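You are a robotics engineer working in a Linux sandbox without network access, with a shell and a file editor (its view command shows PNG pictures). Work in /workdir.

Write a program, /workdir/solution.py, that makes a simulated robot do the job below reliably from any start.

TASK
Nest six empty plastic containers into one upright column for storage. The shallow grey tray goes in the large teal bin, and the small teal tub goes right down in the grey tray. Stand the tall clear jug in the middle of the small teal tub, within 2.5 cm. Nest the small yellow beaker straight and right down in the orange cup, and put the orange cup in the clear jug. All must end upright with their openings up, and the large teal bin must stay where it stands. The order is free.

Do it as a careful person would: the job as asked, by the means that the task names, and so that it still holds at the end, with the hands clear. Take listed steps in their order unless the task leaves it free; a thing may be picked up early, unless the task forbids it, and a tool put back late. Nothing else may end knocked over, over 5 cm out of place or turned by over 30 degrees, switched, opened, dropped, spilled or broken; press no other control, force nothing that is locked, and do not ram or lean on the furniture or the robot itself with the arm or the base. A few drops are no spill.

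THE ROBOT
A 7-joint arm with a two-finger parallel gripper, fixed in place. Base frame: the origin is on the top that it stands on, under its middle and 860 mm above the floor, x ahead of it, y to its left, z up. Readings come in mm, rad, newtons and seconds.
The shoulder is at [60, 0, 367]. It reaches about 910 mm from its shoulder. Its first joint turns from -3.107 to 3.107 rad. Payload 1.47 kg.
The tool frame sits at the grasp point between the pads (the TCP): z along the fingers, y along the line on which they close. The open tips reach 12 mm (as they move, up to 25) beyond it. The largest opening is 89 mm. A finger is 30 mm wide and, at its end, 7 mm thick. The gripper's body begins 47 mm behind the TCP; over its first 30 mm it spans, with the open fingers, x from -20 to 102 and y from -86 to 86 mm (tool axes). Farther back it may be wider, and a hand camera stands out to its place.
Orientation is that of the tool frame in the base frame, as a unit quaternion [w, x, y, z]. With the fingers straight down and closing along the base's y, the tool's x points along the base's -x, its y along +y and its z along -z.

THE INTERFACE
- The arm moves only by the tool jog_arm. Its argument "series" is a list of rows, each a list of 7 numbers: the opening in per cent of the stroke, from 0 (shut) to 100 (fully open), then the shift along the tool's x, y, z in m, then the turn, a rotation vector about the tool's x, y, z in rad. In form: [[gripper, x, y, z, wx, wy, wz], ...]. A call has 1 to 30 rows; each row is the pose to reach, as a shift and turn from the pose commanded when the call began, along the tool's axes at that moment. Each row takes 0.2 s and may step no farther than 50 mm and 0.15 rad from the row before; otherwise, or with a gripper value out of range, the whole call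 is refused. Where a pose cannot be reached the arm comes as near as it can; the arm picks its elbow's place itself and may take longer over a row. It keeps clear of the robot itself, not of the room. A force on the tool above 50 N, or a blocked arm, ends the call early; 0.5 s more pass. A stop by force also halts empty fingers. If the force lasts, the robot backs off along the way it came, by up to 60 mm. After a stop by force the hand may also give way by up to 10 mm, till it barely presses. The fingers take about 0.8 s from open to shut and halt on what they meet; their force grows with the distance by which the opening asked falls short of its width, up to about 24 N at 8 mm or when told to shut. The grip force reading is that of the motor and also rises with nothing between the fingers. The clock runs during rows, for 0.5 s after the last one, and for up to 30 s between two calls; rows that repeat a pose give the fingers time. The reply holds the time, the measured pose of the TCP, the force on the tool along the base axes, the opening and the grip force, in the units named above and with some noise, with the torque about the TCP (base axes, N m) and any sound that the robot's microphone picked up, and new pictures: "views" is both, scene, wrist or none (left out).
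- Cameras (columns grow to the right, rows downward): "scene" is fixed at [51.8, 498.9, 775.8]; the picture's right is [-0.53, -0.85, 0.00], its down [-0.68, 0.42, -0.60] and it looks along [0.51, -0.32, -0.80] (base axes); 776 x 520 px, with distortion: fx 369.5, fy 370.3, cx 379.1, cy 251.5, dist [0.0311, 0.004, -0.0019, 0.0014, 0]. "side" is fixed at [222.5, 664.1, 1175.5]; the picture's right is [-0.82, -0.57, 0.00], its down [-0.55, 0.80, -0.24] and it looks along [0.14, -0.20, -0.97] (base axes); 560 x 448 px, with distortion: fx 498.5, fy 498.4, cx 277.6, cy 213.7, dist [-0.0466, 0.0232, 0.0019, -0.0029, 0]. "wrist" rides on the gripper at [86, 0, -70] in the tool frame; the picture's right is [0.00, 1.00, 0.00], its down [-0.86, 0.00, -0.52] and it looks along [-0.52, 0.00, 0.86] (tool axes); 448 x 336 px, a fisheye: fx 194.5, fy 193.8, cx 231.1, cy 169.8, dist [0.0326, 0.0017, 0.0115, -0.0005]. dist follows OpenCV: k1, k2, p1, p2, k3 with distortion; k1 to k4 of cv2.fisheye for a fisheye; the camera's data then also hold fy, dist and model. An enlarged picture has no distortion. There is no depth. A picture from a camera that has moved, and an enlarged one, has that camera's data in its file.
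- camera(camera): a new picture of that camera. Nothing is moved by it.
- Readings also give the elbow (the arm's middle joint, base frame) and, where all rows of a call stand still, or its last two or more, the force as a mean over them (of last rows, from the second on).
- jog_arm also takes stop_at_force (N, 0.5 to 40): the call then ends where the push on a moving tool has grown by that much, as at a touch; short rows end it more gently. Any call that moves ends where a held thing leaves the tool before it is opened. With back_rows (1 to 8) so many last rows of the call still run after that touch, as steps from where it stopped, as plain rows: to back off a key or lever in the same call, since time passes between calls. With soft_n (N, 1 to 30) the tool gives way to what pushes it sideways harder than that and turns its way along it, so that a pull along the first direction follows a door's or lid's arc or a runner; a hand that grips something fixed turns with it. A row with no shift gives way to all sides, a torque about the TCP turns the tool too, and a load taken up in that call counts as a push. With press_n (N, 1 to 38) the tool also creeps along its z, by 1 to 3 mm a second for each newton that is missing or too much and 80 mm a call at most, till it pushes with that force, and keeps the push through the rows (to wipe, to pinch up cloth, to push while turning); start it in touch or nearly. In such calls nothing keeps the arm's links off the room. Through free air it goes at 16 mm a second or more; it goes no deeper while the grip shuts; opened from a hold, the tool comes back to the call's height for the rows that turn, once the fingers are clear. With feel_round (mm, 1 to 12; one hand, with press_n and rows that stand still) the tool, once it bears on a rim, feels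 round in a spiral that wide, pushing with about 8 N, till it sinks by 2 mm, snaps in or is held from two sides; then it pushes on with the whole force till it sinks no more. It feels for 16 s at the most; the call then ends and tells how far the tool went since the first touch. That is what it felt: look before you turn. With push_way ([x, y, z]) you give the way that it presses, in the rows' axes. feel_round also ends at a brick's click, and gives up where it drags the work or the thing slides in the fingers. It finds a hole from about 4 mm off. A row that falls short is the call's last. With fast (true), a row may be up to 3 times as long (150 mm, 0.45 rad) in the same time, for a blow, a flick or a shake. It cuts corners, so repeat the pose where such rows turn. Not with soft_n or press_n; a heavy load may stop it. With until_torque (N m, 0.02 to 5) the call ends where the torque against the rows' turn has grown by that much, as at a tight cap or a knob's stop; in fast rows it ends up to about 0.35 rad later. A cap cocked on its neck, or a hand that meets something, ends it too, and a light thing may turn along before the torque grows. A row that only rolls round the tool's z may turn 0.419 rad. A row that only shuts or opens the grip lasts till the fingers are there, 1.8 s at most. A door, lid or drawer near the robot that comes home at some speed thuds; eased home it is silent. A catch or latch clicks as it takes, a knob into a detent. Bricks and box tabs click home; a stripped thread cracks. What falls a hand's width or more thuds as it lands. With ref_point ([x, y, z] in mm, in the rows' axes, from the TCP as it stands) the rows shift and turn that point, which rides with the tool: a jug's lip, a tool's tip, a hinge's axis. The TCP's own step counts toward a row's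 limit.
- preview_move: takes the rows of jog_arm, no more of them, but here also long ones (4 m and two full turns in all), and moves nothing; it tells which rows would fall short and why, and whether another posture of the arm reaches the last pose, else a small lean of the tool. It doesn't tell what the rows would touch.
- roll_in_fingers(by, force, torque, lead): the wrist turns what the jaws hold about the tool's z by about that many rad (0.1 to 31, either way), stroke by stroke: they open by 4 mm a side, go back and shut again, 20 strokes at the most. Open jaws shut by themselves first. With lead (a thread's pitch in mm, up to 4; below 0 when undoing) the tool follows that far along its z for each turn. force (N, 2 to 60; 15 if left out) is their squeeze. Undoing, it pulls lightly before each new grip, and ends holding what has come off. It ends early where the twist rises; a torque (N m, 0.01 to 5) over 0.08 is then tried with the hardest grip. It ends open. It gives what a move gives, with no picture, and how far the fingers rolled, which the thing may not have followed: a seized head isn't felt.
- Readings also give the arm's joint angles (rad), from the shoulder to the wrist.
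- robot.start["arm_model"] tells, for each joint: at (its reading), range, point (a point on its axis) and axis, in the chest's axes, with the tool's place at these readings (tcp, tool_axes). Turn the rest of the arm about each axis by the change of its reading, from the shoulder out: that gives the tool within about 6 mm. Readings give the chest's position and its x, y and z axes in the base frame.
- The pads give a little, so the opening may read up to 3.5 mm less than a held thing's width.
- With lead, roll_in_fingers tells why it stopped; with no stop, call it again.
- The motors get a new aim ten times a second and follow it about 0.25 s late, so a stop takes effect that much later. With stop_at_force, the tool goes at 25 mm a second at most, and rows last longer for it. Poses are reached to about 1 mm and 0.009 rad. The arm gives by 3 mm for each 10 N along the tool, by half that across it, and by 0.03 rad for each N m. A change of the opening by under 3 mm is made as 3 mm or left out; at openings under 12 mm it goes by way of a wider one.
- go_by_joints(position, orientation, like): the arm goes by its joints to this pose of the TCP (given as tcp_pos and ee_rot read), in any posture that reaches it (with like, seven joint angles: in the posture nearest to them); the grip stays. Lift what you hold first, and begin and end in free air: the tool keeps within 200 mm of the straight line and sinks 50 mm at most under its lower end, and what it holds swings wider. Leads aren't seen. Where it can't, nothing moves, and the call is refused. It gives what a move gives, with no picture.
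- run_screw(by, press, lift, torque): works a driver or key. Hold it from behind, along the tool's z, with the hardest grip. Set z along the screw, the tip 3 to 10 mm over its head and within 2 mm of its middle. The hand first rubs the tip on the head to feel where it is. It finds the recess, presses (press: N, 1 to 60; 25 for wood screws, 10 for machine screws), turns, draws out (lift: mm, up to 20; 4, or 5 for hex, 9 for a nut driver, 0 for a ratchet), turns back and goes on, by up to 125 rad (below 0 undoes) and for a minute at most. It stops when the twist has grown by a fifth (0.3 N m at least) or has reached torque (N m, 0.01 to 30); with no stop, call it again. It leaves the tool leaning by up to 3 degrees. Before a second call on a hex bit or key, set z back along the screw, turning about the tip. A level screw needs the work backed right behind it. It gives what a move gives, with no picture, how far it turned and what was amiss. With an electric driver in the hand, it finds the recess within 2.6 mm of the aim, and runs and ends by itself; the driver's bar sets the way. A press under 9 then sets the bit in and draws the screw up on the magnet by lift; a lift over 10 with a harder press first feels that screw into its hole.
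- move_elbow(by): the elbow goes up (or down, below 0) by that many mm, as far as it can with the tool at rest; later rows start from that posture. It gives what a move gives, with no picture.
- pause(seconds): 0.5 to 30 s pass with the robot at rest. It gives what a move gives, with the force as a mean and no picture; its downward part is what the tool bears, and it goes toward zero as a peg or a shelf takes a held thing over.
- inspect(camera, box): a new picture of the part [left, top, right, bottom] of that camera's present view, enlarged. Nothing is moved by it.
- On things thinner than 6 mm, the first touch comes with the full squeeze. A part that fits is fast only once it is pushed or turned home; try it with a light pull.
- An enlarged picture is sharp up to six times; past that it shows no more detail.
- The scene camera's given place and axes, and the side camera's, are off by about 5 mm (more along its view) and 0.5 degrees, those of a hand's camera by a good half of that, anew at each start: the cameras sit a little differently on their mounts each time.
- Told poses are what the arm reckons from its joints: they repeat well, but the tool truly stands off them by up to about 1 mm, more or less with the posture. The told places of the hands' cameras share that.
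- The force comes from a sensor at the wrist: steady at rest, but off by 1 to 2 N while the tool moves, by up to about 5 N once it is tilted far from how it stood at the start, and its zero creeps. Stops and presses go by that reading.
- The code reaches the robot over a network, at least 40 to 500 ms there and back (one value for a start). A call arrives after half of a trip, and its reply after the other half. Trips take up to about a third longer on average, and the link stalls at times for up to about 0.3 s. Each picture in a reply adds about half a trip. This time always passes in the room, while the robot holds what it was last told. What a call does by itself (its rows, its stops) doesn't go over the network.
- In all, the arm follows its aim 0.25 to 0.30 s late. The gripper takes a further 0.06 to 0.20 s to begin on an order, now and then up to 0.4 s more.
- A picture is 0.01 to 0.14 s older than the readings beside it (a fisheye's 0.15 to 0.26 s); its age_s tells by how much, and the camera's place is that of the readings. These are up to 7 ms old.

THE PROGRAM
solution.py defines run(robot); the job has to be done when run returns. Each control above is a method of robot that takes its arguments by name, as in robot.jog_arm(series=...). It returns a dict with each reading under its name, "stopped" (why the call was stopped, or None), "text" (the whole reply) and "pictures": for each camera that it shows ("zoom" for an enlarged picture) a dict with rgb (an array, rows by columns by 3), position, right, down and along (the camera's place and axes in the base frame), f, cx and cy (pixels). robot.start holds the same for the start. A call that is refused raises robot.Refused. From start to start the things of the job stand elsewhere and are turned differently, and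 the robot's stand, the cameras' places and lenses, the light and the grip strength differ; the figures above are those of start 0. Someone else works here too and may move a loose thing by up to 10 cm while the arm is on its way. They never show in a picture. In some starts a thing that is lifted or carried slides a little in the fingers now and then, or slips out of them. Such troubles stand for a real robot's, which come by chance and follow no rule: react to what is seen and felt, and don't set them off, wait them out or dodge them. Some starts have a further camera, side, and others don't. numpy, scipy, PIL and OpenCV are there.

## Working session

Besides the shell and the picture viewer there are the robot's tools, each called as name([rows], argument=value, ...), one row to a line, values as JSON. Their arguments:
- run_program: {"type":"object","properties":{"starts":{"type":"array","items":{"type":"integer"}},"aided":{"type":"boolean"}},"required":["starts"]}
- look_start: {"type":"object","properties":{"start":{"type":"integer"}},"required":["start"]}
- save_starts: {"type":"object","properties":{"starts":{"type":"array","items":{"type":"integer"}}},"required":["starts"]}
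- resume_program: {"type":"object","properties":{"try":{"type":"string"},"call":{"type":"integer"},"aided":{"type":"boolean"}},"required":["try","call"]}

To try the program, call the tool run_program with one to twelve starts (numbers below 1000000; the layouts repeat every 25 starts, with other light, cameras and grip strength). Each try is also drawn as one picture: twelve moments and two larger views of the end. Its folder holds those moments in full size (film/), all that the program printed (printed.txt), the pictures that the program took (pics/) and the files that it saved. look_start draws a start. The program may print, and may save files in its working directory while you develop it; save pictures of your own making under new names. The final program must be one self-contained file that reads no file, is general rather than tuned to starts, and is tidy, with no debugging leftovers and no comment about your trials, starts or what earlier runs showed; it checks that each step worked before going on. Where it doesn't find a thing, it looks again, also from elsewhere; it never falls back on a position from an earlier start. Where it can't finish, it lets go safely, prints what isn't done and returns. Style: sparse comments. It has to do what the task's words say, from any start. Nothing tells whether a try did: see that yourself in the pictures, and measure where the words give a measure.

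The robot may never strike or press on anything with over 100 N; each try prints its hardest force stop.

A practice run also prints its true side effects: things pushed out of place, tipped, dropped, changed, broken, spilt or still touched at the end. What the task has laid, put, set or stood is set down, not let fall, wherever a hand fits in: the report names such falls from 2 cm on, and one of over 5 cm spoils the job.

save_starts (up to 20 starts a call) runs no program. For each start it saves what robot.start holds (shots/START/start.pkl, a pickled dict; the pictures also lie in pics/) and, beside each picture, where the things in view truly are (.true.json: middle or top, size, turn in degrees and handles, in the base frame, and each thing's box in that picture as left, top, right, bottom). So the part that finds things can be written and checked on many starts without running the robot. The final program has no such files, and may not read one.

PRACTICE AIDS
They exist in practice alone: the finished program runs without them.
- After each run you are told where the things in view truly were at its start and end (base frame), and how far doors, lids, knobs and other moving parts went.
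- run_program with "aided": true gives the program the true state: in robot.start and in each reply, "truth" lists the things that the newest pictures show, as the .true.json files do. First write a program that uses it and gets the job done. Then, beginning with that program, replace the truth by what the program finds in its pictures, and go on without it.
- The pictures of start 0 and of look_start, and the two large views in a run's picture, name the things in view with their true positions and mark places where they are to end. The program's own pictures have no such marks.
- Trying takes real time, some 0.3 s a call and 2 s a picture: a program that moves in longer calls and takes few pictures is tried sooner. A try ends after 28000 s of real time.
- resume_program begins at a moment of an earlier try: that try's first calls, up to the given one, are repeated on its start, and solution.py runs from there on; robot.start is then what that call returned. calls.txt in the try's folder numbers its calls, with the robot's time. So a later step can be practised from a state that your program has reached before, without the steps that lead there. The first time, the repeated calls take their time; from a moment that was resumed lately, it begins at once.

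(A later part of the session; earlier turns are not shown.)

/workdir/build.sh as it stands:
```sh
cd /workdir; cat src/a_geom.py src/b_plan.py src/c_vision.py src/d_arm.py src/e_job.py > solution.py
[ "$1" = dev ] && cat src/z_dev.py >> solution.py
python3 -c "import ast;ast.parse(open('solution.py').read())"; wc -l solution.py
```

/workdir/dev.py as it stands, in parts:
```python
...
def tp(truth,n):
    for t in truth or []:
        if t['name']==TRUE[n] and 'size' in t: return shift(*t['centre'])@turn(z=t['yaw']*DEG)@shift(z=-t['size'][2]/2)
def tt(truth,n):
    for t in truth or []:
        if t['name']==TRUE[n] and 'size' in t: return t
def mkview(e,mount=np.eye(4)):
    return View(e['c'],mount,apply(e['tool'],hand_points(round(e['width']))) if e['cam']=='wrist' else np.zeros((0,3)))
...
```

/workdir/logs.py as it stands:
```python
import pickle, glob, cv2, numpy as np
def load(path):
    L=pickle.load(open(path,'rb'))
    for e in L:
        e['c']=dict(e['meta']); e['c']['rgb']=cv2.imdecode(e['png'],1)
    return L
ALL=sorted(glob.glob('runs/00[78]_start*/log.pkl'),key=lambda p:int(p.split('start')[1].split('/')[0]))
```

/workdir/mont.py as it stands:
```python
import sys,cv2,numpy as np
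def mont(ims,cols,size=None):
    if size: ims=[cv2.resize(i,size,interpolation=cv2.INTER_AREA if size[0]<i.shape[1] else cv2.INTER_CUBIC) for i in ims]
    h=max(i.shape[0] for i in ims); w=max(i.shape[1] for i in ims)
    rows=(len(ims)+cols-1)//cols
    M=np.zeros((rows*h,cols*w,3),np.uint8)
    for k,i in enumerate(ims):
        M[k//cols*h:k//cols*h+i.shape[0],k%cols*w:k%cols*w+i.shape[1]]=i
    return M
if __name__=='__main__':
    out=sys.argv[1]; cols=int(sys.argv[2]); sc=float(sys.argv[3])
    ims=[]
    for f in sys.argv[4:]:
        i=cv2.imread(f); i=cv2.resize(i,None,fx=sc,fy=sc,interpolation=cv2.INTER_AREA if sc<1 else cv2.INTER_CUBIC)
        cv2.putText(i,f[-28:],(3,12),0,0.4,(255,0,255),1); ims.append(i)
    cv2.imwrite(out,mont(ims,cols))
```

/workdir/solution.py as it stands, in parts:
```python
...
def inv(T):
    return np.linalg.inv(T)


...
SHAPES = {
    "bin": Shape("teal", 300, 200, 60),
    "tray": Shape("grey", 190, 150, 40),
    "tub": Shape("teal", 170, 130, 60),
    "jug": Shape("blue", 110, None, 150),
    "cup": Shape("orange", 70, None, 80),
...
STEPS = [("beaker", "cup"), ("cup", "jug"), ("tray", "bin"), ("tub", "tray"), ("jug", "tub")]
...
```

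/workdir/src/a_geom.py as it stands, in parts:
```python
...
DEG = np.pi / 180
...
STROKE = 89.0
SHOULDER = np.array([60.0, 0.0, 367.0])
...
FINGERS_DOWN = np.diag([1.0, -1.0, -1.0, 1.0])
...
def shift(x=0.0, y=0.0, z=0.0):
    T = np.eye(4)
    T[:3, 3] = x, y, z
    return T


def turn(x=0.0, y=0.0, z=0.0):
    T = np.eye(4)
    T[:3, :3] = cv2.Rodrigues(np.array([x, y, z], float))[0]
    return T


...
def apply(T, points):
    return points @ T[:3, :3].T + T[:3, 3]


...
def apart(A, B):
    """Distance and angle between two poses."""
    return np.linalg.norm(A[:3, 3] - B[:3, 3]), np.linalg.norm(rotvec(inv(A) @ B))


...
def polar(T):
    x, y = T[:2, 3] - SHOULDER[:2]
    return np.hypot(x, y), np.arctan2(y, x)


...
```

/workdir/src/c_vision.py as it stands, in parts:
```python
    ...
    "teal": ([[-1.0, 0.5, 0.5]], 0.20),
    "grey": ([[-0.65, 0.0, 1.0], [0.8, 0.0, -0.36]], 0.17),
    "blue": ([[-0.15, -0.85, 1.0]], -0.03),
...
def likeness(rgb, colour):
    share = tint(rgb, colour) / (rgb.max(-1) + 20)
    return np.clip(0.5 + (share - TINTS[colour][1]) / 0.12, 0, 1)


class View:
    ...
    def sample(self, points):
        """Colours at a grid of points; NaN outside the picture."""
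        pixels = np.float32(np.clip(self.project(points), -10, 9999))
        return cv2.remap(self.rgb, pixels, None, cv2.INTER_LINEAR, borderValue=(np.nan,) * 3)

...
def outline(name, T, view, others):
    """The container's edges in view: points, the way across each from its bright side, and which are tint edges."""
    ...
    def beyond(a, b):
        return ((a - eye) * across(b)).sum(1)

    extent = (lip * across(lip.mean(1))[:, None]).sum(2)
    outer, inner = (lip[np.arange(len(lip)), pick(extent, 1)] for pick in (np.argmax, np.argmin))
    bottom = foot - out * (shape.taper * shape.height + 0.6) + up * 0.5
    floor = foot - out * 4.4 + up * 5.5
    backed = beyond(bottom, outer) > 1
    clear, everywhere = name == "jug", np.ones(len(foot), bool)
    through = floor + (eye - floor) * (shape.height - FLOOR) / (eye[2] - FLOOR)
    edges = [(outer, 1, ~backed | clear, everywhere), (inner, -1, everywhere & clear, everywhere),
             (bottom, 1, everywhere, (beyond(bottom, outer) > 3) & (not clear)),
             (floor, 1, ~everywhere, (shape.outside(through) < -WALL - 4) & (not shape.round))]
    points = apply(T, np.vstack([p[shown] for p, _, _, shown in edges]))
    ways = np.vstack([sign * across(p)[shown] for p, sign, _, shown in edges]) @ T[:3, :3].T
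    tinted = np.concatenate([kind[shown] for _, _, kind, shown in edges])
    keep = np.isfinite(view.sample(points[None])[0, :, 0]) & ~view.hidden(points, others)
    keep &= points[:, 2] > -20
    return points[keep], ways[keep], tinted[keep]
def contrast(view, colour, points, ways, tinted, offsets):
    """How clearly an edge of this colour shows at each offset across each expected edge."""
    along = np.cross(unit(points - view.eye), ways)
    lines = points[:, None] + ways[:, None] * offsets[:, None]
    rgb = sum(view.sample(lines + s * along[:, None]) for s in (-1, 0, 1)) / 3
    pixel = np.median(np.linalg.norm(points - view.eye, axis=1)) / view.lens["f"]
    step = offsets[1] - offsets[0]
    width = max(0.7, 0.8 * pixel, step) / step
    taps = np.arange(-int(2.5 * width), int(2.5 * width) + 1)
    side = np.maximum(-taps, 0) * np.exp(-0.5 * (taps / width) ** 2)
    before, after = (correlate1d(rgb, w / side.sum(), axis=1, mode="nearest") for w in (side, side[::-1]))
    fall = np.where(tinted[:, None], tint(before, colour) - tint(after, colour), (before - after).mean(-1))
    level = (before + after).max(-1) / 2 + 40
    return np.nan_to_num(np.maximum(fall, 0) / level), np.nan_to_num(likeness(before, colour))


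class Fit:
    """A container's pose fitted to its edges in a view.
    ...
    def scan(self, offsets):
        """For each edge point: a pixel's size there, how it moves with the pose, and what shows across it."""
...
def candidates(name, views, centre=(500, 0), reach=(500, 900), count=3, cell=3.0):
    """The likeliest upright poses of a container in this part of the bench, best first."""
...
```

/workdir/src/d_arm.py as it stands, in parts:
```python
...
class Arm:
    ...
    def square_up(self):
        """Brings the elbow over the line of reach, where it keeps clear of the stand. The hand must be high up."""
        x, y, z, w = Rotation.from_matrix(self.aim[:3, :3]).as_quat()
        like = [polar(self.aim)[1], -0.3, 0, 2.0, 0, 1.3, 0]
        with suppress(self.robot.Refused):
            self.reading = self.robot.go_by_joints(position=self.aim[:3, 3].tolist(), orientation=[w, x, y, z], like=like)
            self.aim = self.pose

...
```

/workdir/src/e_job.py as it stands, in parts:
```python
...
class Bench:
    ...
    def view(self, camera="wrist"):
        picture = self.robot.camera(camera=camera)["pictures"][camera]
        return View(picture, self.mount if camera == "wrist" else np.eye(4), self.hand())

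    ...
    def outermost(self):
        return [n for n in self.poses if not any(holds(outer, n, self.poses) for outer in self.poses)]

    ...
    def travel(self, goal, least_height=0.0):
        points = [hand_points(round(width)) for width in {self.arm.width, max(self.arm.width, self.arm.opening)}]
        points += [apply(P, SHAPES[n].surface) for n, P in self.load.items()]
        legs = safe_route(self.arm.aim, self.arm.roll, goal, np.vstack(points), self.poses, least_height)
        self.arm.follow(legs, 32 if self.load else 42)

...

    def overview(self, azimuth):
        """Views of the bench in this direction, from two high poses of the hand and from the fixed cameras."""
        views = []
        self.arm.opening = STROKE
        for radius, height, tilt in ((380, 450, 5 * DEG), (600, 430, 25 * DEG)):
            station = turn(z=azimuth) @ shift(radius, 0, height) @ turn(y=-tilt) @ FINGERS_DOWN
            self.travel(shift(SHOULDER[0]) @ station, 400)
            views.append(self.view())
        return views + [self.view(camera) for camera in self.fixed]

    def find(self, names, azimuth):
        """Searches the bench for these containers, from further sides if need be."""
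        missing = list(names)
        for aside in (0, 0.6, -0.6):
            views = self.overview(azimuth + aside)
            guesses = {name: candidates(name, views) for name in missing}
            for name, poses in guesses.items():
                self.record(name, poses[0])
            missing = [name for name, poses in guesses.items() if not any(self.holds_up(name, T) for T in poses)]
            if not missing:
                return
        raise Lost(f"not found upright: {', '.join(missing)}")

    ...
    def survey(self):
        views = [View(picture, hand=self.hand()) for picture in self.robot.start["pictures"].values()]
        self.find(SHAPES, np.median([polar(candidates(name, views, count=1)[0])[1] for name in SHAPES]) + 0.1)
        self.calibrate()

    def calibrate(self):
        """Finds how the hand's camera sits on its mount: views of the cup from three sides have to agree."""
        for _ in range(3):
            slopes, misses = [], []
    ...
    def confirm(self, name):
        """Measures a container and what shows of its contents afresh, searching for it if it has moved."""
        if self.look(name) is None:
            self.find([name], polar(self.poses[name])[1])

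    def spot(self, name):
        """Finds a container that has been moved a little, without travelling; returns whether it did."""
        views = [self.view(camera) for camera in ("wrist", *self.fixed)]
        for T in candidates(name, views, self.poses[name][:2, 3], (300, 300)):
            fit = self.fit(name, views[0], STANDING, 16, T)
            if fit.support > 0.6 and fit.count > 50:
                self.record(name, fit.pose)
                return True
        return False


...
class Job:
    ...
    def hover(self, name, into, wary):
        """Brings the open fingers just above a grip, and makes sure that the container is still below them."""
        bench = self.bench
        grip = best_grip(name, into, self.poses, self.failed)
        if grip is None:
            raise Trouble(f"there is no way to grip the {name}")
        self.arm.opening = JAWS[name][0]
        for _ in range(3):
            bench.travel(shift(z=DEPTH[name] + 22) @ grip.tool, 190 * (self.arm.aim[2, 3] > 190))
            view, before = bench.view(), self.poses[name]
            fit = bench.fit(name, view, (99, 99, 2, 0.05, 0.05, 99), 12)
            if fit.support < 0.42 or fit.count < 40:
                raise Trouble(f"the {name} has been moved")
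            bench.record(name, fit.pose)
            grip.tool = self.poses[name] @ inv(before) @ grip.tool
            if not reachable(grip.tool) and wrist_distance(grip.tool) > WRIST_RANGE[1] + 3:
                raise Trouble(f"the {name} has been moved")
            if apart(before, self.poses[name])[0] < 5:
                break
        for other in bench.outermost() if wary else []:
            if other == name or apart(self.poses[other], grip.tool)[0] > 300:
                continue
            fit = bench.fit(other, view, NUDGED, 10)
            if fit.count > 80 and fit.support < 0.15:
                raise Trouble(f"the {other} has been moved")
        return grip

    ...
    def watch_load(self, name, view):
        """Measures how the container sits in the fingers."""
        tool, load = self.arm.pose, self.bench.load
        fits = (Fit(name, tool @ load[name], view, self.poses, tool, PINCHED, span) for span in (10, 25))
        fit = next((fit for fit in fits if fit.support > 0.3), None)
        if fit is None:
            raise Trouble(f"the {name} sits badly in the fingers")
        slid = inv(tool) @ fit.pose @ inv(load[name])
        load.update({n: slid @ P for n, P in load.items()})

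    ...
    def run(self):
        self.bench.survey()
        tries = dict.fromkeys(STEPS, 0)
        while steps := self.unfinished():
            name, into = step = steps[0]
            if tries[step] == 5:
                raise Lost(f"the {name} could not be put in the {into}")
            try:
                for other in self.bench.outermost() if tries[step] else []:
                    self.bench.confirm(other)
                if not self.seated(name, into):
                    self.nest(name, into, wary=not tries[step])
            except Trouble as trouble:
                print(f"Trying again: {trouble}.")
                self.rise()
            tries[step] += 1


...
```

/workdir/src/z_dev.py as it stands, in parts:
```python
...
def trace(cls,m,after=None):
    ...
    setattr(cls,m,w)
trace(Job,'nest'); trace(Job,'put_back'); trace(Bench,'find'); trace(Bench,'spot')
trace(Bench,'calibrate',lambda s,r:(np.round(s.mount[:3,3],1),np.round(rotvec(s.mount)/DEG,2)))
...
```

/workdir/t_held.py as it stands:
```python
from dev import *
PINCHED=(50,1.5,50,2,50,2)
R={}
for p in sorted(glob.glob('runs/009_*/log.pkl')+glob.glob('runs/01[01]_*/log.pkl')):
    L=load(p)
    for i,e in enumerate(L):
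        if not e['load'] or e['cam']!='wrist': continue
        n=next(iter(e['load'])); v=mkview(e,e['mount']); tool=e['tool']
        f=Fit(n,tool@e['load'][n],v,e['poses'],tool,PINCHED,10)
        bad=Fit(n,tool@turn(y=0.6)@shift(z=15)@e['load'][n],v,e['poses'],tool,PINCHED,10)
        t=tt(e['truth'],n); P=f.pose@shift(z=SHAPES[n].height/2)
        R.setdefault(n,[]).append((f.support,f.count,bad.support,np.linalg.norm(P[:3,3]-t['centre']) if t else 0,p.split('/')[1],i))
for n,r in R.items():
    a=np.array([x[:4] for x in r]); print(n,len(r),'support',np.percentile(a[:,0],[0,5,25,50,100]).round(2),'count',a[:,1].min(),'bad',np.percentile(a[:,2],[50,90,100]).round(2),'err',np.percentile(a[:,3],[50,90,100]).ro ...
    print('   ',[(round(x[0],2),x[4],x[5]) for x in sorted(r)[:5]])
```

View /workdir/v/a.png

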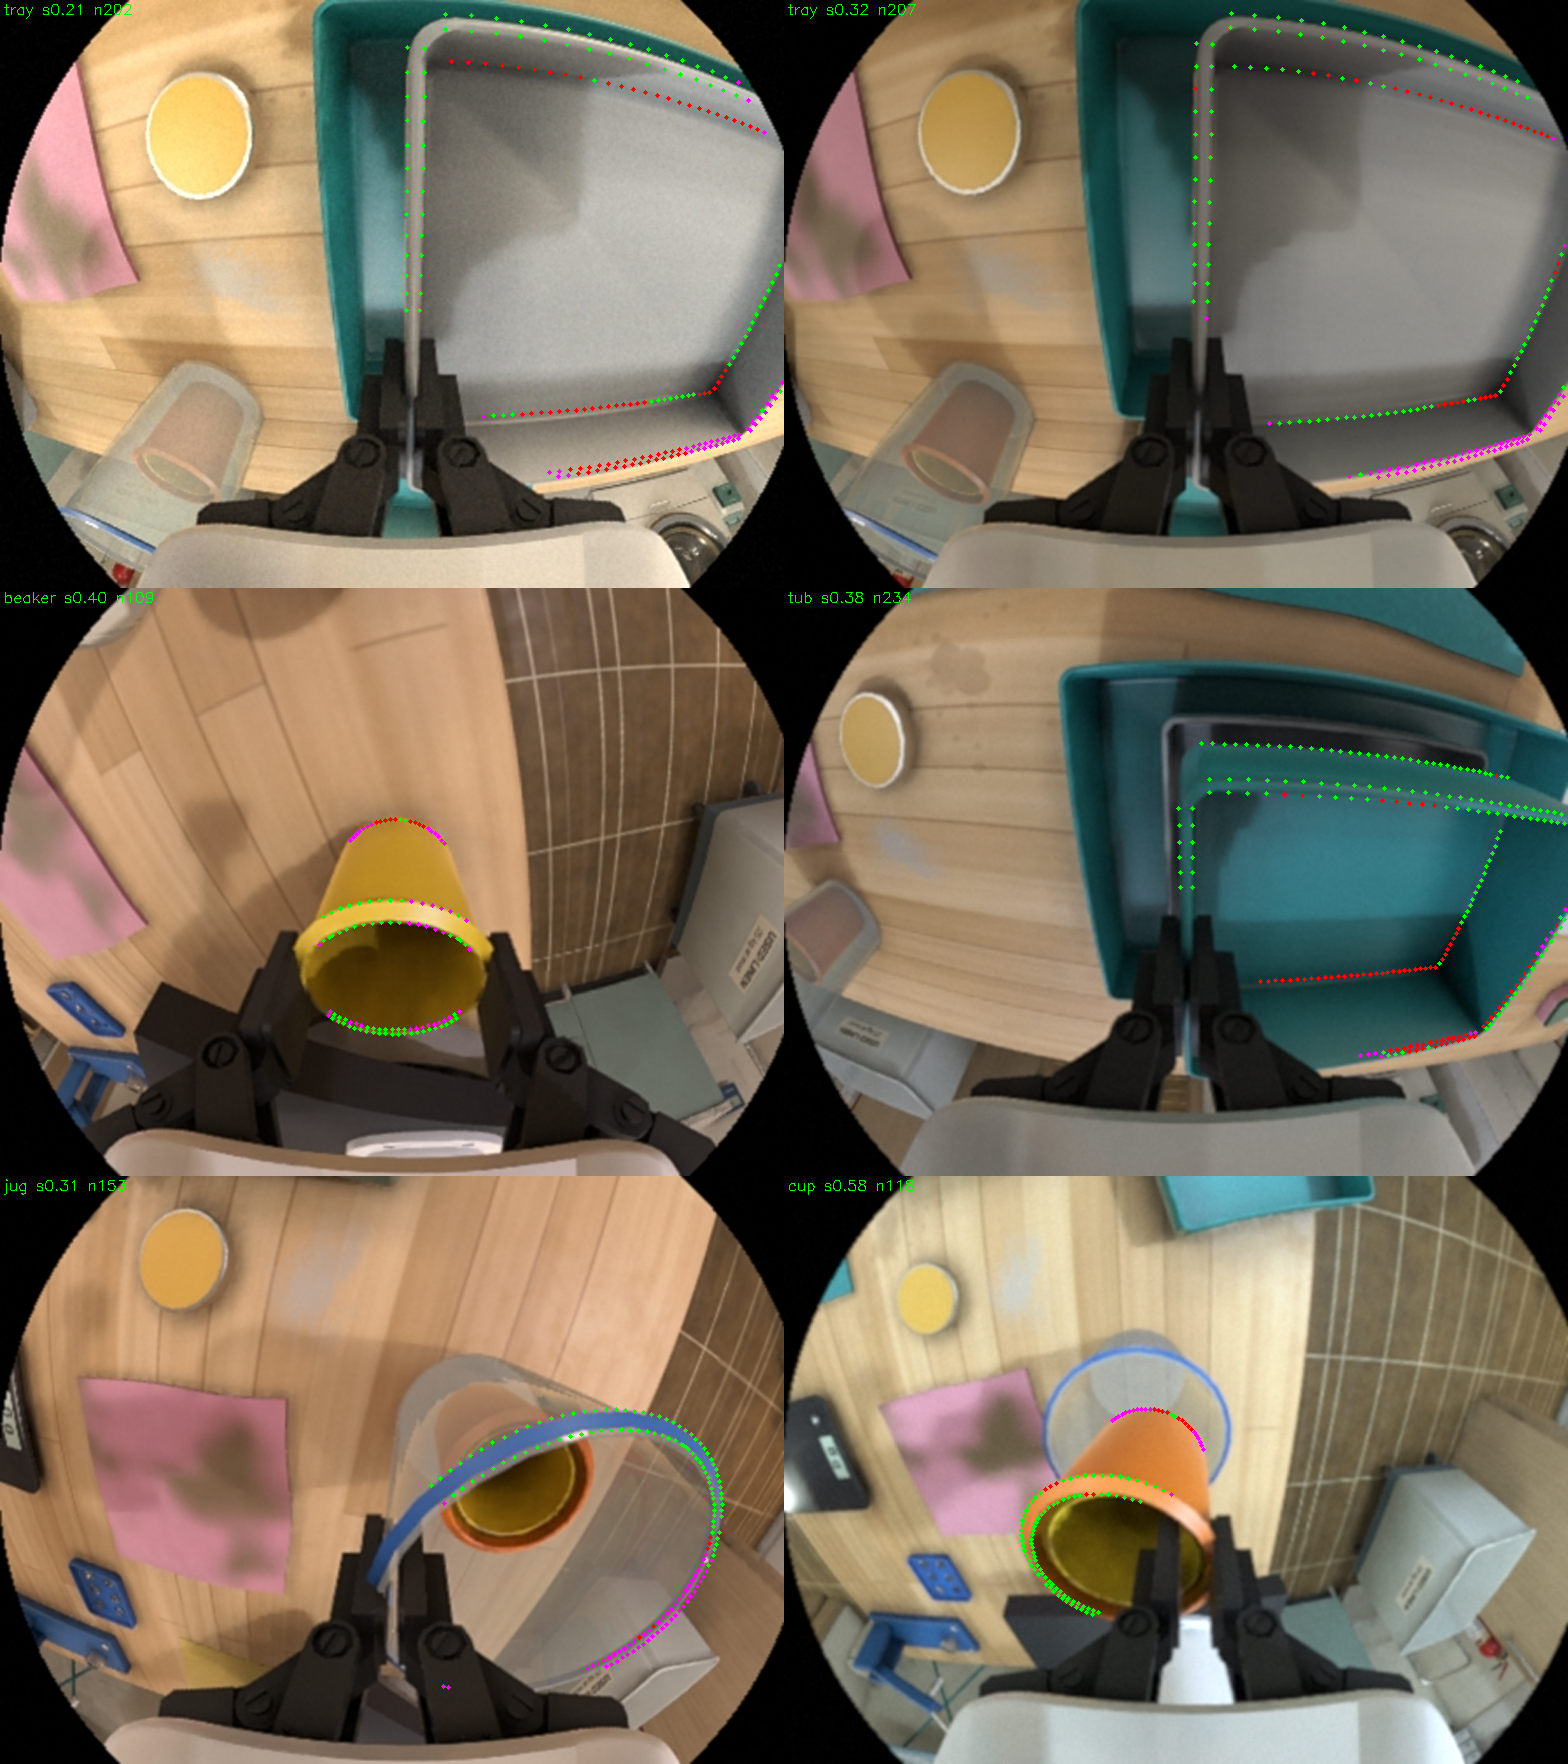

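```bash
cd /workdir && cat > t_res.py <<'E'
from dev import *
PINCHED=(50,1.5,50,2,50,2)
R={}
for p in sorted(glob.glob('runs/01[01]_*/log.pkl')):
    L=load(p)
    for i,e in enumerate(L):
        if not e['load'] or e['cam']!='wrist': continue
        n=next(iter(e['load'])); v=mkview(e,e['mount']); tool=e['tool']
        f=Fit(n,tool@e['load'][n],v,e['poses'],tool,PINCHED,10)
        offsets=0.25*np.arange(-32,33); P,w,t=outline(n,f.pose,v,f.others)
        pixel,slopes,fall,alike=f.scan(offsets)
        crest=(fall>=maximum_filter1d(fall,5))*fall*alike
        best=(crest*np.exp(-0.5*(offsets/4)**2)).argmax(1); st,miss=crest[np.arange(len(best)),best],offsets[best]
        z=apply(inv(f.pose),P)[:,2]; d=np.linalg.norm(P-v.eye,axis=1)
        for key,m in (('bottom',(z<2)),('floor',(z>2)&(z<10)),('far tinted rim',(z>20)&t&(d>170)),('near tinted rim',(z>20)&t&(d<=170))):
            m=m&(st>0.03)
            if m.sum()>3: R.setdefault((n,key),[]).append(np.median(miss[m]))
for k,r in sorted(R.items()): print(k,len(r),np.percentile(r,[5,25,50,75,95]).round(1))
E
python3 t_res.py
```

```text
('beaker', 'bottom') 34 [0.  0.  0.  0.  0.3]
('beaker', 'near tinted rim') 38 [-0.2  0.   0.   0.   0.3]
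('cup', 'bottom') 35 [-0.2  0.   0.   0.   0. ]
('cup', 'near tinted rim') 37 [-0.2  0.   0.   0.5  0.8]
('jug', 'far tinted rim') 9 [-1.5  0.2  0.5  0.6  0.8]
('jug', 'near tinted rim') 47 [-0.2  0.   0.   0.   0. ]
('tray', 'bottom') 7 [-4.2 -0.5  0.   0.   0. ]
('tray', 'far tinted rim') 43 [-0.8 -0.2  0.   0.4  1.2]
('tray', 'floor') 45 [-1.7 -0.5 -0.1  0.   0.2]
('tray', 'near tinted rim') 37 [-0.4 -0.2  0.   0.   0.2]
('tub', 'bottom') 13 [-4.8 -1.9  0.   0.   0.2]
('tub', 'far tinted rim') 39 [-0.8 -0.5 -0.2  0.   0. ]
('tub', 'floor') 39 [-0.3  0.   0.2  0.5  1.2]
('tub', 'near tinted rim') 39 [-1.  -0.2  0.   0.   0.1]
```

```bash
cd /workdir && cat > t_dbg.py <<'E'
from dev import *
PINCHED=(50,1.5,50,2,50,2)
np.set_printoptions(linewidth=200,suppress=True)
for a in ('011_start25/16','010_start6/23','011_start29/38'):
    r,i=a.split('/'); e=load(f'runs/{r}/log.pkl')[int(i)]
    n=next(iter(e['load'])); v=mkview(e,e['mount']); tool=e['tool']
    f=Fit(n,tool@e['load'][n],v,e['poses'],tool,PINCHED,10)
    offsets=0.25*np.arange(-32,33); P,w,t=outline(n,f.pose,v,f.others)
    pixel,slopes,fall,alike=f.scan(offsets)
    z=apply(inv(f.pose),P)[:,2]; d=np.linalg.norm(P-v.eye,axis=1)
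    m=np.flatnonzero(z<2) if n!='tray' else np.flatnonzero(t&(d>170))
    print(a,n,f.change.round(1),e['mount'][:3,3].round(1))
    for k in m[::max(1,len(m)//4)]:
        print(' px %.2f'%pixel[k],'fall',fall[k,::4].round(2)); print('       alike',alike[k,::4].round(1))
E
python3 t_dbg.py
```

```text
011_start25/16 beaker [-1.1 -0.1  0.7  0.2  0.3 -0. ] [ 3.  -0.1 11.7]
 px 0.76 fall [0.01 0.01 0.02 0.01 0.01 0.01 0.03 0.07 0.12 0.13 0.08 0.02 0.   0.   0.   0.   0.  ]
       alike [1.  1.  1.  1.  0.9 0.9 0.9 0.8 0.5 0.  0.  0.  0.  0.  0.  0.  0. ]
 px 0.77 fall [0.01 0.01 0.02 0.02 0.02 0.02 0.04 0.07 0.1  0.1  0.07 0.03 0.01 0.   0.   0.   0.  ]
       alike [1.  1.  1.  0.9 0.8 0.7 0.6 0.4 0.1 0.  0.  0.  0.  0.  0.  0.  0. ]
 px 0.80 fall [0.01 0.01 0.02 0.02 0.02 0.03 0.04 0.07 0.09 0.09 0.05 0.02 0.   0.   0.   0.   0.  ]
       alike [1.  0.9 0.9 0.8 0.7 0.5 0.4 0.2 0.  0.  0.  0.  0.  0.  0.  0.  0. ]
 px 0.77 fall [0.01 0.01 0.01 0.01 0.02 0.02 0.03 0.07 0.11 0.12 0.07 0.03 0.01 0.   0.01 0.01 0.  ]
       alike [1.  1.  1.  0.9 0.8 0.8 0.7 0.6 0.3 0.  0.  0.  0.  0.  0.  0.  0. ]
010_start6/23 cup [-0.5 -0.  -1.1 -0.5 -0.2  0. ] [-2.9 -2.2 -2.1]
 px 0.89 fall [0.01 0.01 0.02 0.02 0.02 0.05 0.11 0.18 0.2  0.15 0.07 0.02 0.01 0.   0.   0.   0.  ]
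       alike [1.  1.  1.  1.  1.  1.  1.  0.5 0.  0.  0.  0.  0.  0.  0.  0.  0. ]
 px 0.91 fall [0.01 0.01 0.02 0.02 0.02 0.05 0.09 0.15 0.17 0.14 0.07 0.03 0.01 0.   0.   0.   0.  ]
       alike [1.  1.  1.  1.  1.  0.8 0.7 0.3 0.  0.  0.  0.  0.  0.  0.  0.  0. ]
 px 0.91 fall [0.01 0.02 0.01 0.01 0.01 0.03 0.06 0.1  0.14 0.13 0.09 0.03 0.   0.   0.   0.   0.  ]
       alike [1.  1.  1.  1.  0.9 0.8 0.7 0.5 0.1 0.  0.  0.  0.  0.  0.  0.  0. ]
 px 0.89 fall [0.   0.   0.01 0.   0.01 0.03 0.08 0.14 0.17 0.14 0.08 0.03 0.01 0.   0.   0.   0.  ]
       alike [1.  1.  1.  1.  1.  1.  1.  0.8 0.2 0.  0.  0.  0.  0.  0.  0.  0. ]
011_start29/38 tray [ 0.4 -0.3 -1.2  0.2  2.   0.2] [-2.3 -2.   2.4]
 px 1.21 fall [0.   0.   0.   0.   0.   0.01 0.   0.02 0.05 0.04 0.02 0.01 0.01 0.01 0.01 0.   0.  ]
       alike [1.  1.  1.  1.  1.  1.  0.7 0.3 0.  0.  0.  0.  0.  0.  0.  0.  0. ]
 px 1.14 fall [0.   0.   0.   0.   0.01 0.02 0.04 0.   0.   0.   0.   0.   0.   0.   0.   0.   0.  ]
       alike [1. 1. 1. 1. 1. 1. 1. 0. 0. 0. 0. 0. 0. 0. 0. 0. 0.]
 px 0.95 fall [0.   0.   0.   0.   0.   0.   0.   0.02 0.05 0.06 0.07 0.05 0.01 0.   0.   0.   0.  ]
       alike [0.5 0.5 0.5 0.5 0.5 0.5 0.5 0.6 0.5 0.2 0.  0.  0.  0.  0.  0.  0. ]
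 px 1.05 fall [0.   0.   0.   0.   0.   0.   0.01 0.02 0.03 0.05 0.06 0.04 0.   0.   0.   0.   0.  ]
       alike [0.6 0.6 0.5 0.5 0.5 0.5 0.5 0.5 0.3 0.  0.  0.  0.  0.  0.  0.  0. ]
 px 1.16 fall [0.   0.   0.   0.   0.   0.   0.02 0.03 0.03 0.03 0.04 0.02 0.   0.   0.   0.   0.  ]
       alike [0.7 0.7 0.6 0.6 0.5 0.5 0.5 0.3 0.  0.  0.  0.  0.  0.  0.  0.  0. ]
```

```bash
cd /workdir && python3 - <<'E'
p='src/c_vision.py'; s=open(p).read()
s=s.replace('''    return np.nan_to_num(np.maximum(fall, 0) / level), np.nan_to_num(likeness(before, colour))''',
'''    inward = int(width + 0.5)
    alike = maximum_filter1d(np.nan_to_num(likeness(before, colour)), 2 * inward + 1, origin=inward)
    return np.nan_to_num(np.maximum(fall, 0) / level), alike''')
s=s.replace('''    edges = [(outer, 1, ~backed | clear, everywhere), (inner, -1, everywhere & clear, everywhere),''',
'''    lip_shown = (np.ptp(extent, axis=1) > 0) & ((beyond(lip[:, -1], lip[:, 1]) > 0.8) | (not clear))
    edges = [(outer, 1, ~backed | clear, lip_shown), (inner, -1, everywhere & clear, lip_shown),''')
open(p,'w').write(s)
E
python3 -c "
import numpy as np
from scipy.ndimage import maximum_filter1d
print(maximum_filter1d(np.array([0,0,0,1.,0,0,0,0]),3,origin=1))"
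python3 t_held.py; cat > t_wb.py <<'E'
from dev import *
for p in sorted(glob.glob('runs/009_*/log.pkl')+glob.glob('runs/01[01]_*/log.pkl')):
    L=load(p); out=''
    for e in L:
        if e['tag']=='look tray' and tp(e['truth'],'tray') is not None and e['meta'].get('model')!='fisheye':
            T=tp(e['truth'],'tray'); v=mkview(e,e['mount'])
            g=np.dstack([*np.meshgrid(np.arange(-60,60,4),np.arange(-45,45,4)),np.full((23,30),4)])
            c=np.nanmedian(v.sample(apply(T,g)).reshape(-1,3),0); out+=' | %.2f %.2f (%3.0f)'%(c[0]/c[1],c[2]/c[1],c[1])
    print(p[5:17],out)
E
python3 t_wb.py
```

```text
[0. 0. 0. 1. 1. 1. 0. 0.]
beaker 43 support [0.53 0.53 0.58 0.64 0.79] count 103.0 bad [0.23 0.3  0.38] err [1.2 1.9 3. ]
    [(np.float64(0.53), '010_start15', 17), (np.float64(0.53), '011_start34', 18), (np.float64(0.53), '011_start33', 17), (np.float64(0.54), '011_start33', 16), (np.float64(0.54), '009_start4', 18)]
cup 41 support [0.69 0.76 0.85 0.86 0.89] count 115.0 bad [0.36 0.44 0.46] err [1.1 1.6 2.3]
    [(np.float64(0.69), '010_start0', 22), (np.float64(0.72), '011_start28', 22), (np.float64(0.76), '010_start6', 22), (np.float64(0.79), '011_start33', 22), (np.float64(0.82), '011_start32', 22)]
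tray 49 support [0.24 0.44 0.64 0.78 0.92] count 157.0 bad [0.17 0.28 0.39] err [1.7 2.7 3.4]
    [(np.float64(0.24), '011_start29', 38), (np.float64(0.39), '011_start29', 47), (np.float64(0.41), '011_start29', 29), (np.float64(0.48), '009_start1', 28), (np.float64(0.48), '010_start12', 29)]
tub 44 support [0.47 0.5  0.54 0.69 0.81] count 203.0 bad [0.19 0.25 0.3 ] err [1.4 2.5 5.1]
    [(np.float64(0.47), '010_start10', 35), (np.float64(0.48), '011_start33', 35), (np.float64(0.49), '011_start25', 41), (np.float64(0.5), '011_start33', 36), (np.float64(0.5), '011_start29', 54)]
jug 51 support [0.73 0.77 0.84 0.84 0.86] count 75.0 bad [0.85 0.86 0.86] err [ 4.4  7.1 10.3]
    [(np.float64(0.73), '010_start5', 42), (np.float64(0.75), '011_start30', 41), (np.float64(0.77), '011_start35', 55), (np.float64(0.77), '011_start35', 56), (np.float64(0.77), '011_start30', 42)]
009_start1/l  | 0.95 1.04 (162) | 0.95 1.04 (172) | 0.95 1.04 (156)
009_start4/l  | 1.01 0.98 (141) | 1.01 0.98 (156) | 1.01 0.97 (156)
010_start0/l  | 0.99 1.04 (175) | 0.98 1.04 (169) | 0.99 1.03 (176) | 0.99 1.03 (169) | 0.99 1.03 (162)
010_start10/  | 0.97 1.07 (144) | 0.97 1.07 (144) | 0.97 1.06 (144) | 0.97 1.06 (151)
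010_start11/  | 0.99 1.04 (163) | 0.99 1.05 (151) | 0.99 1.04 (167) | 0.99 1.04 (131) | 0.99 1.04 (137)
010_start12/  | nan nan (nan) | 0.98 1.03 (188) | 0.98 1.03 (177) | 0.98 1.03 (173) | 0.98 1.03 (160)
010_start14/  | 0.98 1.02 (146) | 0.98 1.02 (161)
010_start15/  | 0.99 1.04 (163) | 0.99 1.04 (163) | 0.99 1.04 (138) | 0.99 1.04 (156)
010_start5/l  | 0.97 1.02 (189) | 0.98 1.03 (179) | 0.97 1.02 (168) | 0.98 1.02 (177)
010_start6/l  | 0.90 1.07 (191) | 0.91 1.07 (200) | 0.90 1.07 (182) | 0.90 1.07 (182)
011_start25/  | 1.06 1.00 (167) | 1.06 1.00 (175) | 1.06 1.00 (158) | 1.06 1.00 (152) | 1.06 1.00 (163)
011_start26/  | 0.96 1.03 (129) | 0.96 1.03 (128) | 0.96 1.02 (123) | 0.96 1.02 (112)
011_start27/  | 1.03 0.99 (149) | 1.03 0.99 (154) | 1.03 0.98 (155) | 1.03 0.98 (152)
011_start28/  | 0.91 1.09 (171) | 0.91 1.09 (159) | 0.91 1.08 (159) | 0.91 1.08 (158)
011_start29/  | 1.00 0.97 (198) | 1.00 0.97 (218) | 1.00 0.97 (198) | 1.00 0.97 (193) | 1.00 0.97 (203) | 1.00 0.97 (211) | 1.01 0.97 (191) | 1.01 0.97 (201)
011_start30/  | 0.95 1.07 (175) | 0.95 1.07 (168) | 0.95 1.06 (155) | 0.95 1.06 (149)
011_start32/  | 1.03 1.04 (197) | 1.03 1.04 (207) | 1.03 1.03 (203) | 1.03 1.03 (192)
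011_start33/  | 0.98 1.03 (165) | 0.98 1.03 (171) | 0.98 1.02 (170) | 0.98 1.02 (181)
011_start34/  | nan nan (nan) | 0.94 1.06 (172) | 0.94 1.06 (164) | 0.94 1.06 (180) | 0.94 1.06 (176) | 0.94 1.06 (181) | 0.94 1.06 (171) | 0.94 1.06 (190)
011_start35/  | 0.92 1.05 (176) | 0.92 1.05 (168) | 0.92 1.05 (166) | 0.92 1.04 (151) | 0.92 1.04 (160)
011_start38/  | 1.04 0.99 (133) | 1.03 0.99 (148) | 1.04 0.99 (142) | 1.04 0.99 (137)
011_start39/  | 1.03 1.05 (170) | 1.03 1.05 (185) | 1.04 1.05 (185) | 1.03 1.05 (179) | 1.03 1.05 (174)
numpy/lib/_nanfunctions_impl.py:1216: RuntimeWarning: All-NaN slice encountered
  return fnb._ureduce(a, func=_nanmedian, keepdims=keepdims,
```

```bash
cd /workdir && python3 - <<'E'
p='src/c_vision.py'; s=open(p).read()
s=s.replace('''    lip_shown = (np.ptp(extent, axis=1) > 0) & ((beyond(lip[:, -1], lip[:, 1]) > 0.8) | (not clear))
    edges = [(outer, 1, ~backed | clear, lip_shown), (inner, -1, everywhere & clear, lip_shown),''',
'''    edges = [(outer, 1, ~backed | clear, everywhere), (inner, -1, everywhere & clear, everywhere),''')
s=s.replace('[0.8, 0.0, -0.36]], 0.17)','[0.8, 0.0, -0.36]], 0.15)')
open(p,'w').write(s)
E
python3 t_held.py; cat t_coarse2.py; cat t_all.py
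```

```text
beaker 43 support [0.53 0.53 0.58 0.64 0.79] count 103.0 bad [0.23 0.3  0.38] err [1.2 1.9 3. ]
    [(np.float64(0.53), '010_start15', 17), (np.float64(0.53), '011_start34', 18), (np.float64(0.53), '011_start33', 17), (np.float64(0.54), '011_start33', 16), (np.float64(0.54), '009_start4', 18)]
cup 41 support [0.69 0.76 0.85 0.86 0.89] count 115.0 bad [0.36 0.44 0.46] err [1.1 1.6 2.3]
    [(np.float64(0.69), '010_start0', 22), (np.float64(0.72), '011_start28', 22), (np.float64(0.76), '010_start6', 22), (np.float64(0.79), '011_start33', 22), (np.float64(0.82), '011_start32', 22)]
tray 49 support [0.44 0.49 0.68 0.78 0.93] count 157.0 bad [0.17 0.28 0.39] err [1.8 2.7 3.4]
    [(np.float64(0.44), '011_start29', 38), (np.float64(0.48), '009_start1', 28), (np.float64(0.49), '011_start29', 46), (np.float64(0.49), '011_start29', 29), (np.float64(0.55), '009_start1', 27)]
tub 44 support [0.47 0.5  0.54 0.69 0.81] count 203.0 bad [0.19 0.25 0.3 ] err [1.4 2.5 5.1]
    [(np.float64(0.47), '010_start10', 35), (np.float64(0.48), '011_start33', 35), (np.float64(0.49), '011_start25', 41), (np.float64(0.5), '011_start33', 36), (np.float64(0.5), '011_start29', 54)]
jug 51 support [0.31 0.35 0.59 0.65 0.93] count 153.0 bad [0.27 0.44 0.88] err [2.5 4.  5.9]
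    [(np.float64(0.31), '011_start29', 65), (np.float64(0.32), '011_start29', 59), (np.float64(0.34), '011_start29', 66), (np.float64(0.36), '011_start25', 47), (np.float64(0.39), '011_start25', 46)]
from dev import *
t0=time.time()
for p in ALL:
    L=load(p); tr={}
    for e in L[:3]:
        for n in SHAPES:
            if tp(e['truth'],n) is not None: tr[n]=tp(e['truth'],n)
    views=[mkview(e) for e in L[:2]]; out=p[9:16]
    for n in SHAPES:
        T=tr[n]; good=[];bad=[]
        for s,P in candidates(n,views+[mkview(L[2])]):
            fs=[]
            for v in views:
                sl=rest(n); sl[2]=5
                fs.append(Fit(n,P,[v],{},P,sl,12))
            f=max(fs,key=lambda f:f.support*f.count)
            ok=np.linalg.norm((f.pose-T)[:2,3])<12 and (SHAPES[n].round or abs(wrap(2*(heading(f.pose)-heading(T))))<8*DEG)
            (good if ok else bad).append((s,f.support))
        out+=' | %s %.2f,%.2f / %.2f,%.2f'%(n[:3],*(good[0] if good else (0,0)),*(max(bad,key=lambda b:b[0]*b[1]) if bad else (0,0)))
    print(out,flush=True)
print(time.time()-t0)
from dev import *
STANDING = (99, 99, 15, 0.05, 0.05, 99); NUDGED = (99, 99, 0.3, 0.05, 0.05, 99); PINCHED = (50, 1.5, 50, 2, 50, 2)
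def fit(name,v,T,others,slack,span):
    if SHAPES[name].round: slack=(*slack[:5],.05)
    return Fit(name,T,v,others,T@shift(z=SHAPES[name].height),slack,span)
rng=np.random.default_rng(0); R={}; INTO=dict(STEPS)
def add(k,f,d,bad=None): R.setdefault(k,[]).append((*d,f.support,f.plain,*(bad or (0,0))))
for p in ALL:
    L=load(p); A=[];b=[]
    for e in L[3:6]:
        v=mkview(e); f=fit('cup',v,tp(e['truth'],'cup'),{},STANDING,20)
        A.append(np.hstack([v.pose[:3,:3],-np.eye(3)[:,:2]])); b.append(-f.pose[:3,3])
    x=np.linalg.lstsq(np.vstack(A),np.concatenate(b),rcond=None)[0]; mount=shift(*x[:3])
    for i,e in enumerate(L):
        w=e['tag'].split()
        if e['cam']!='wrist' or w[0] not in('look','hover','lifted','over'): continue
        name=w[1]; T=tp(e['truth'],name); t=tt(e['truth'],name); v=mkview(e,mount)
        if T is None: continue
        others={n:P for n,P in e['poses'].items() if n!=name}
        if w[0] in('look','hover'):
            if e['tag']=='look tub' and holds('tub','jug',e['poses']): continue
            if np.linalg.norm((T-e['poses'][name])[:2,3])>5: continue
            sl=STANDING if w[0]=='look' else (99,99,2,.05,.05,99); sp=20 if w[0]=='look' else 12
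            f=fit(name,v,T@shift(*rng.uniform(-4,4,2)),others,sl,sp)
            bad=[fit(name,v,T@shift(*d),others,sl,sp) for d in((45,2),(-45,2),(2,45),(2,-45),(25,1),(1,-25))]
            bad=[(g.support,g.plain) for g in bad if apart(g.pose,T)[0]>6]
            add(e['tag'],f,(f.pose-T)[:3,3]@e['tool'][:3,:3],tuple(np.max(bad,0)) if bad else None)
        else:
            others={n:P for n,P in others.items() if not holds(name,n,e['poses'])}
            T0=e['tool']@shift(rng.uniform(-3,3),0,rng.uniform(-3,3))@turn(y=rng.uniform(-3,3)*DEG)@inv(e['hold'])
            f=Fit(name,T0,v,others,e['tool'],PINCHED,10)
            add('held '+name,f,(apply(f.pose,np.array([0,0,SHAPES[name].height/2]))-t['centre'])@e['tool'][:3,:3])
            if w[0]=='over':
                into=INTO[name]; Tt=tp(e['truth'],into)
                if Tt is None: continue
                ot={n:P for n,P in others.items() if n!=into}; ot[name]=f.pose
                g=fit(into,v,Tt@shift(*rng.uniform(-2,2,2)),ot,NUDGED,8)
                bad=[fit(into,v,Tt@shift(*d),ot,NUDGED,8) for d in((45,2),(-45,2),(2,45),(2,-45),(25,1),(1,-25))]
                bad=[(h.support,h.plain) for h in bad if apart(h.pose,Tt)[0]>6 and h.count>60]
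                if g.count>60: add('target '+into,g,(g.pose-Tt)[:3,3]@e['tool'][:3,:3],tuple(np.max(bad,0)) if bad else None)
for k,v in sorted(R.items()):
    a=np.array(v); print('%-13s %2d rms'%(k,len(a)),np.sqrt((a[:,:3]**2).mean(0)).round(1),'max',np.abs(a[:,:3]).max(0).round(1),'support min %.2f med %.2f (bad max %.2f) | plain min %.2f (bad max %.2f)'%(a[:,3].min(),np.median(a[:,3]),a[:,5].max(),a[:,4].min(),a[:,6].max()))
```

```bash
cd /workdir && cat > t_all.py <<'E'
from dev import *
STANDING = (99, 99, 15, 0.05, 0.05, 99); NUDGED = (99, 99, 0.3, 0.05, 0.05, 99); PINCHED = (50, 1.5, 50, 2, 50, 2)
def fit(name,v,T,others,slack,span):
    if SHAPES[name].round: slack=(*slack[:5],.05)
    return Fit(name,T,v,others,T@shift(z=SHAPES[name].height),slack,span)
rng=np.random.default_rng(0); R={}; INTO=dict(STEPS); MOVES=((45,2),(-45,2),(2,45),(2,-45),(25,1),(1,-25))
def add(k,f,d,bad,where): R.setdefault(k,[]).append((*d,f.support,max(bad,default=0),where))
for p in sorted(sum((glob.glob(f'runs/{r}_*/log.pkl') for r in sys.argv[1:]),[])):
    L=load(p)
    for i,e in enumerate(L):
        w=e['tag'].split(); where=p[5:16]+'/%d'%i
        if e['cam']!='wrist' or w[0] not in('look','hover','line_up') or not e['mount'][:3,3].any(): continue
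        name=INTO[w[1]] if w[0]=='line_up' else w[1]; T=tp(e['truth'],name)
        if T is None or tt(e['truth'],name)['tilt']>3 or np.linalg.norm((T-e['poses'][name])[:2,3])>8: continue
        v=mkview(e,e['mount']); others={n:P for n,P in e['poses'].items() if n!=name}
        others.update({n:e['tool']@P for n,P in e['load'].items()})
        sl,sp={'look':(STANDING,20),'hover':((99,99,2,.05,.05,99),12),'line_up':(NUDGED,8)}[w[0]]
        f=fit(name,v,T@shift(*rng.uniform(-3,3,2)),others,sl,sp)
        if f.count<(60 if w[0]=='line_up' else 1): continue
        bad=[fit(name,v,T@shift(*d),others,sl,sp) for d in MOVES]
        add(w[0]+' '+name,f,(f.pose-T)[:3,3]@e['tool'][:3,:3],[g.support for g in bad if apart(g.pose,T)[0]>8 and g.count>60],where)
for k,v in sorted(R.items()):
    a=np.array([x[:5] for x in v]); print('%-14s %3d rms'%(k,len(a)),np.sqrt((a[:,:3]**2).mean(0)).round(1),'max',np.abs(a[:,:3]).max(0).round(1),'support min %.2f med %.2f (bad p90 %.2f max %.2f)'%(a[:,3].min(),np.median(a[:,3]),np.percentile(a[:,4],90),a[:,4].max()),v[a[:,3].argmin()][5],v[a[:,4].argmax()][5])
E
cat > t_coarse.py <<'E'
from dev import *
for p in sorted(sum((glob.glob(f'runs/{r}_*/log.pkl') for r in sys.argv[1:]),[])):
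    L=load(p); ov=[]
    for e in L:
        if not e['tag'].startswith('overview'): break
        ov.append(e)
    tr={n:next((tp(e['truth'],n) for e in ov+L if tp(e['truth'],n) is not None),None) for n in SHAPES}
    views=[mkview(e) for e in ov]; out=''
    for n in SHAPES:
        d=[np.linalg.norm((P-tr[n])[:2,3]) for P in candidates(n,views)]
        k=next((k for k,x in enumerate(d) if x<20),None)
        if k!=0: out+=' %s rank %s'%(n,k)
    if out: print(p[5:17],len(ov),out,flush=True)
E
(python3 t_all.py 009 010 011 > v/all.txt 2>&1 &) ; time python3 t_coarse.py 009 010 011; sleep 100; cat v/all.txt
```

```text
010_start12/ 4  tray rank 1
011_start34/ 4  tray rank 1
real	0m51.097s
user	0m38.103s
sys	0m0.865s
```

```bash
cd /workdir; cat v/all.txt; pgrep -f t_all
```

```text
hover beaker    21 rms [0.7 0.7 0.4] max [1.6 1.9 0.9] support min 0.68 med 0.81 (bad p90 0.20 max 0.22) 011_start25/15 010_start0//15
hover cup       20 rms [0.7 0.8 0.5] max [1.5 1.6 1.2] support min 0.66 med 0.83 (bad p90 0.25 max 0.29) 010_start6//21 011_start25/21
hover jug       23 rms [0.7 1.  0.4] max [1.3 2.2 0.8] support min 0.81 med 0.87 (bad p90 0.10 max 0.14) 011_start26/39 010_start6//39
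hover tray      22 rms [1.1 0.8 0.7] max [2.3 1.7 1.8] support min 0.60 med 0.76 (bad p90 0.39 max 0.42) 011_start29/36 010_start10/27
hover tub       20 rms [0.9 0.7 0.5] max [1.9 1.4 1.1] support min 0.61 med 0.82 (bad p90 0.32 max 0.33) 010_start15/33 011_start33/33
line_up bin     27 rms [1.  0.5 0.3] max [1.8 1.7 0.6] support min 0.60 med 0.73 (bad p90 0.60 max 0.68) 010_start5//29 010_start6//29
line_up cup     22 rms [0.7 1.  0.1] max [1.5 2.2 0.4] support min 0.66 med 0.86 (bad p90 0.24 max 0.31) 010_start15/17 010_start15/17
line_up jug     21 rms [0.7 0.7 0.1] max [1.2 1.8 0.2] support min 0.97 med 0.97 (bad p90 0.12 max 0.16) 010_start0//23 010_start5//23
line_up tray    17 rms [1.  0.9 0. ] max [1.9 1.7 0. ] support min 0.46 med 0.89 (bad p90 0.62 max 0.66) 009_start4//44 009_start4//45
line_up tub     28 rms [1.4 0.9 0.1] max [3.5 1.8 0.4] support min 0.59 med 0.71 (bad p90 0.70 max 0.72) 010_start6//41 011_start38/41
look beaker     32 rms [0.8 0.6 0.4] max [1.7 2.4 0.9] support min 0.87 med 0.97 (bad p90 0.57 max 0.63) 011_start39/50 010_start6//14
look bin        35 rms [1.6 1.1 0.5] max [4.3 2.7 1.3] support min 0.87 med 0.96 (bad p90 0.36 max 0.39) 011_start25/25 011_start34/38
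look cup        71 rms [0.7 0.5 0.5] max [1.7 1.6 1.4] support min 0.87 med 0.98 (bad p90 0.54 max 0.80) 009_start1//19 011_start29/20
look jug        95 rms [0.8 0.6 0.4] max [1.9 1.7 1.7] support min 0.98 med 0.99 (bad p90 0.31 max 0.62) 011_start29/67 011_start34/57
look tray       72 rms [1.2 0.8 0.9] max [2.9 2.  2.2] support min 0.83 med 0.98 (bad p90 0.47 max 0.65) 011_start38/26 011_start39/38
look tub        74 rms [1.  0.7 0.8] max [2.8 1.5 1.9] support min 0.89 med 0.98 (bad p90 0.49 max 0.56) 011_start34/46 011_start30/37
```

```bash
cd /workdir && python3 - <<'E'
p='src/e_job.py'; s=open(p).read()
old=s[s.index("    def overview"):s.index("    def find")]
new='''    def station(self, azimuth, radius=380, height=450, tilt=5 * DEG):
        self.arm.opening = STROKE
        self.travel(shift(SHOULDER[0]) @ turn(z=azimuth) @ shift(radius, 0, height) @ turn(y=-tilt) @ FINGERS_DOWN, 400)

    def overview(self, azimuth):
        """Views of the bench in this direction, from two high poses of the hand and from the fixed cameras."""
        self.station(azimuth)
        self.arm.square_up()
        near = self.view()
        self.station(azimuth, 600, 430, 25 * DEG)
        return [near] + [self.view(camera) for camera in ("wrist", *self.fixed)]

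'''
s=s.replace(old,new)
s=s.replace('''        self.calibrate()

''','''        self.calibrate()
        for T in self.poses.values():
            T[2, 3] = 0

''')
s=s.replace("fit.support < 0.42 or fit.count < 40","fit.support < 0.47 or fit.count < 40")
s=s.replace('''        fits = (Fit(name, tool @ load[name], view, self.poses, tool, PINCHED, span) for span in (10, 25))
        fit = next((fit for fit in fits if fit.support > 0.3), None)
        if fit is None:
''','''        fit = Fit(name, tool @ load[name], view, self.poses, tool, PINCHED, 10)
        if fit.support < 0.5:
            wider = Fit(name, tool @ load[name], view, self.poses, tool, PINCHED, 25)
            fit = wider if wider.support > fit.support + 0.1 else fit
        if fit.support < 0.22:
''')
s=s.replace('''                for other in self.bench.outermost() if tries[step] else []:
                    self.bench.confirm(other)
''','''                if tries[step]:
                    self.bench.review()
''')
s=s.replace('''    def spot(self''','''    def review(self):
        """Measures everything afresh after a trouble."""
        self.station(polar(self.arm.aim)[1])
        self.arm.square_up()
        for name in self.outermost():
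            self.confirm(name)

    def spot(self''')
open(p,'w').write(s)
p='src/z_dev.py'; s=open(p).read()
s=s.replace("trace(Job,'nest');","trace(Arm,'square_up',lambda s,r:np.round(s.reading['joint angles'],1)); trace(Job,'nest');")
open(p,'w').write(s)
E
sh build.sh dev
```

```text
1214 solution.py
```

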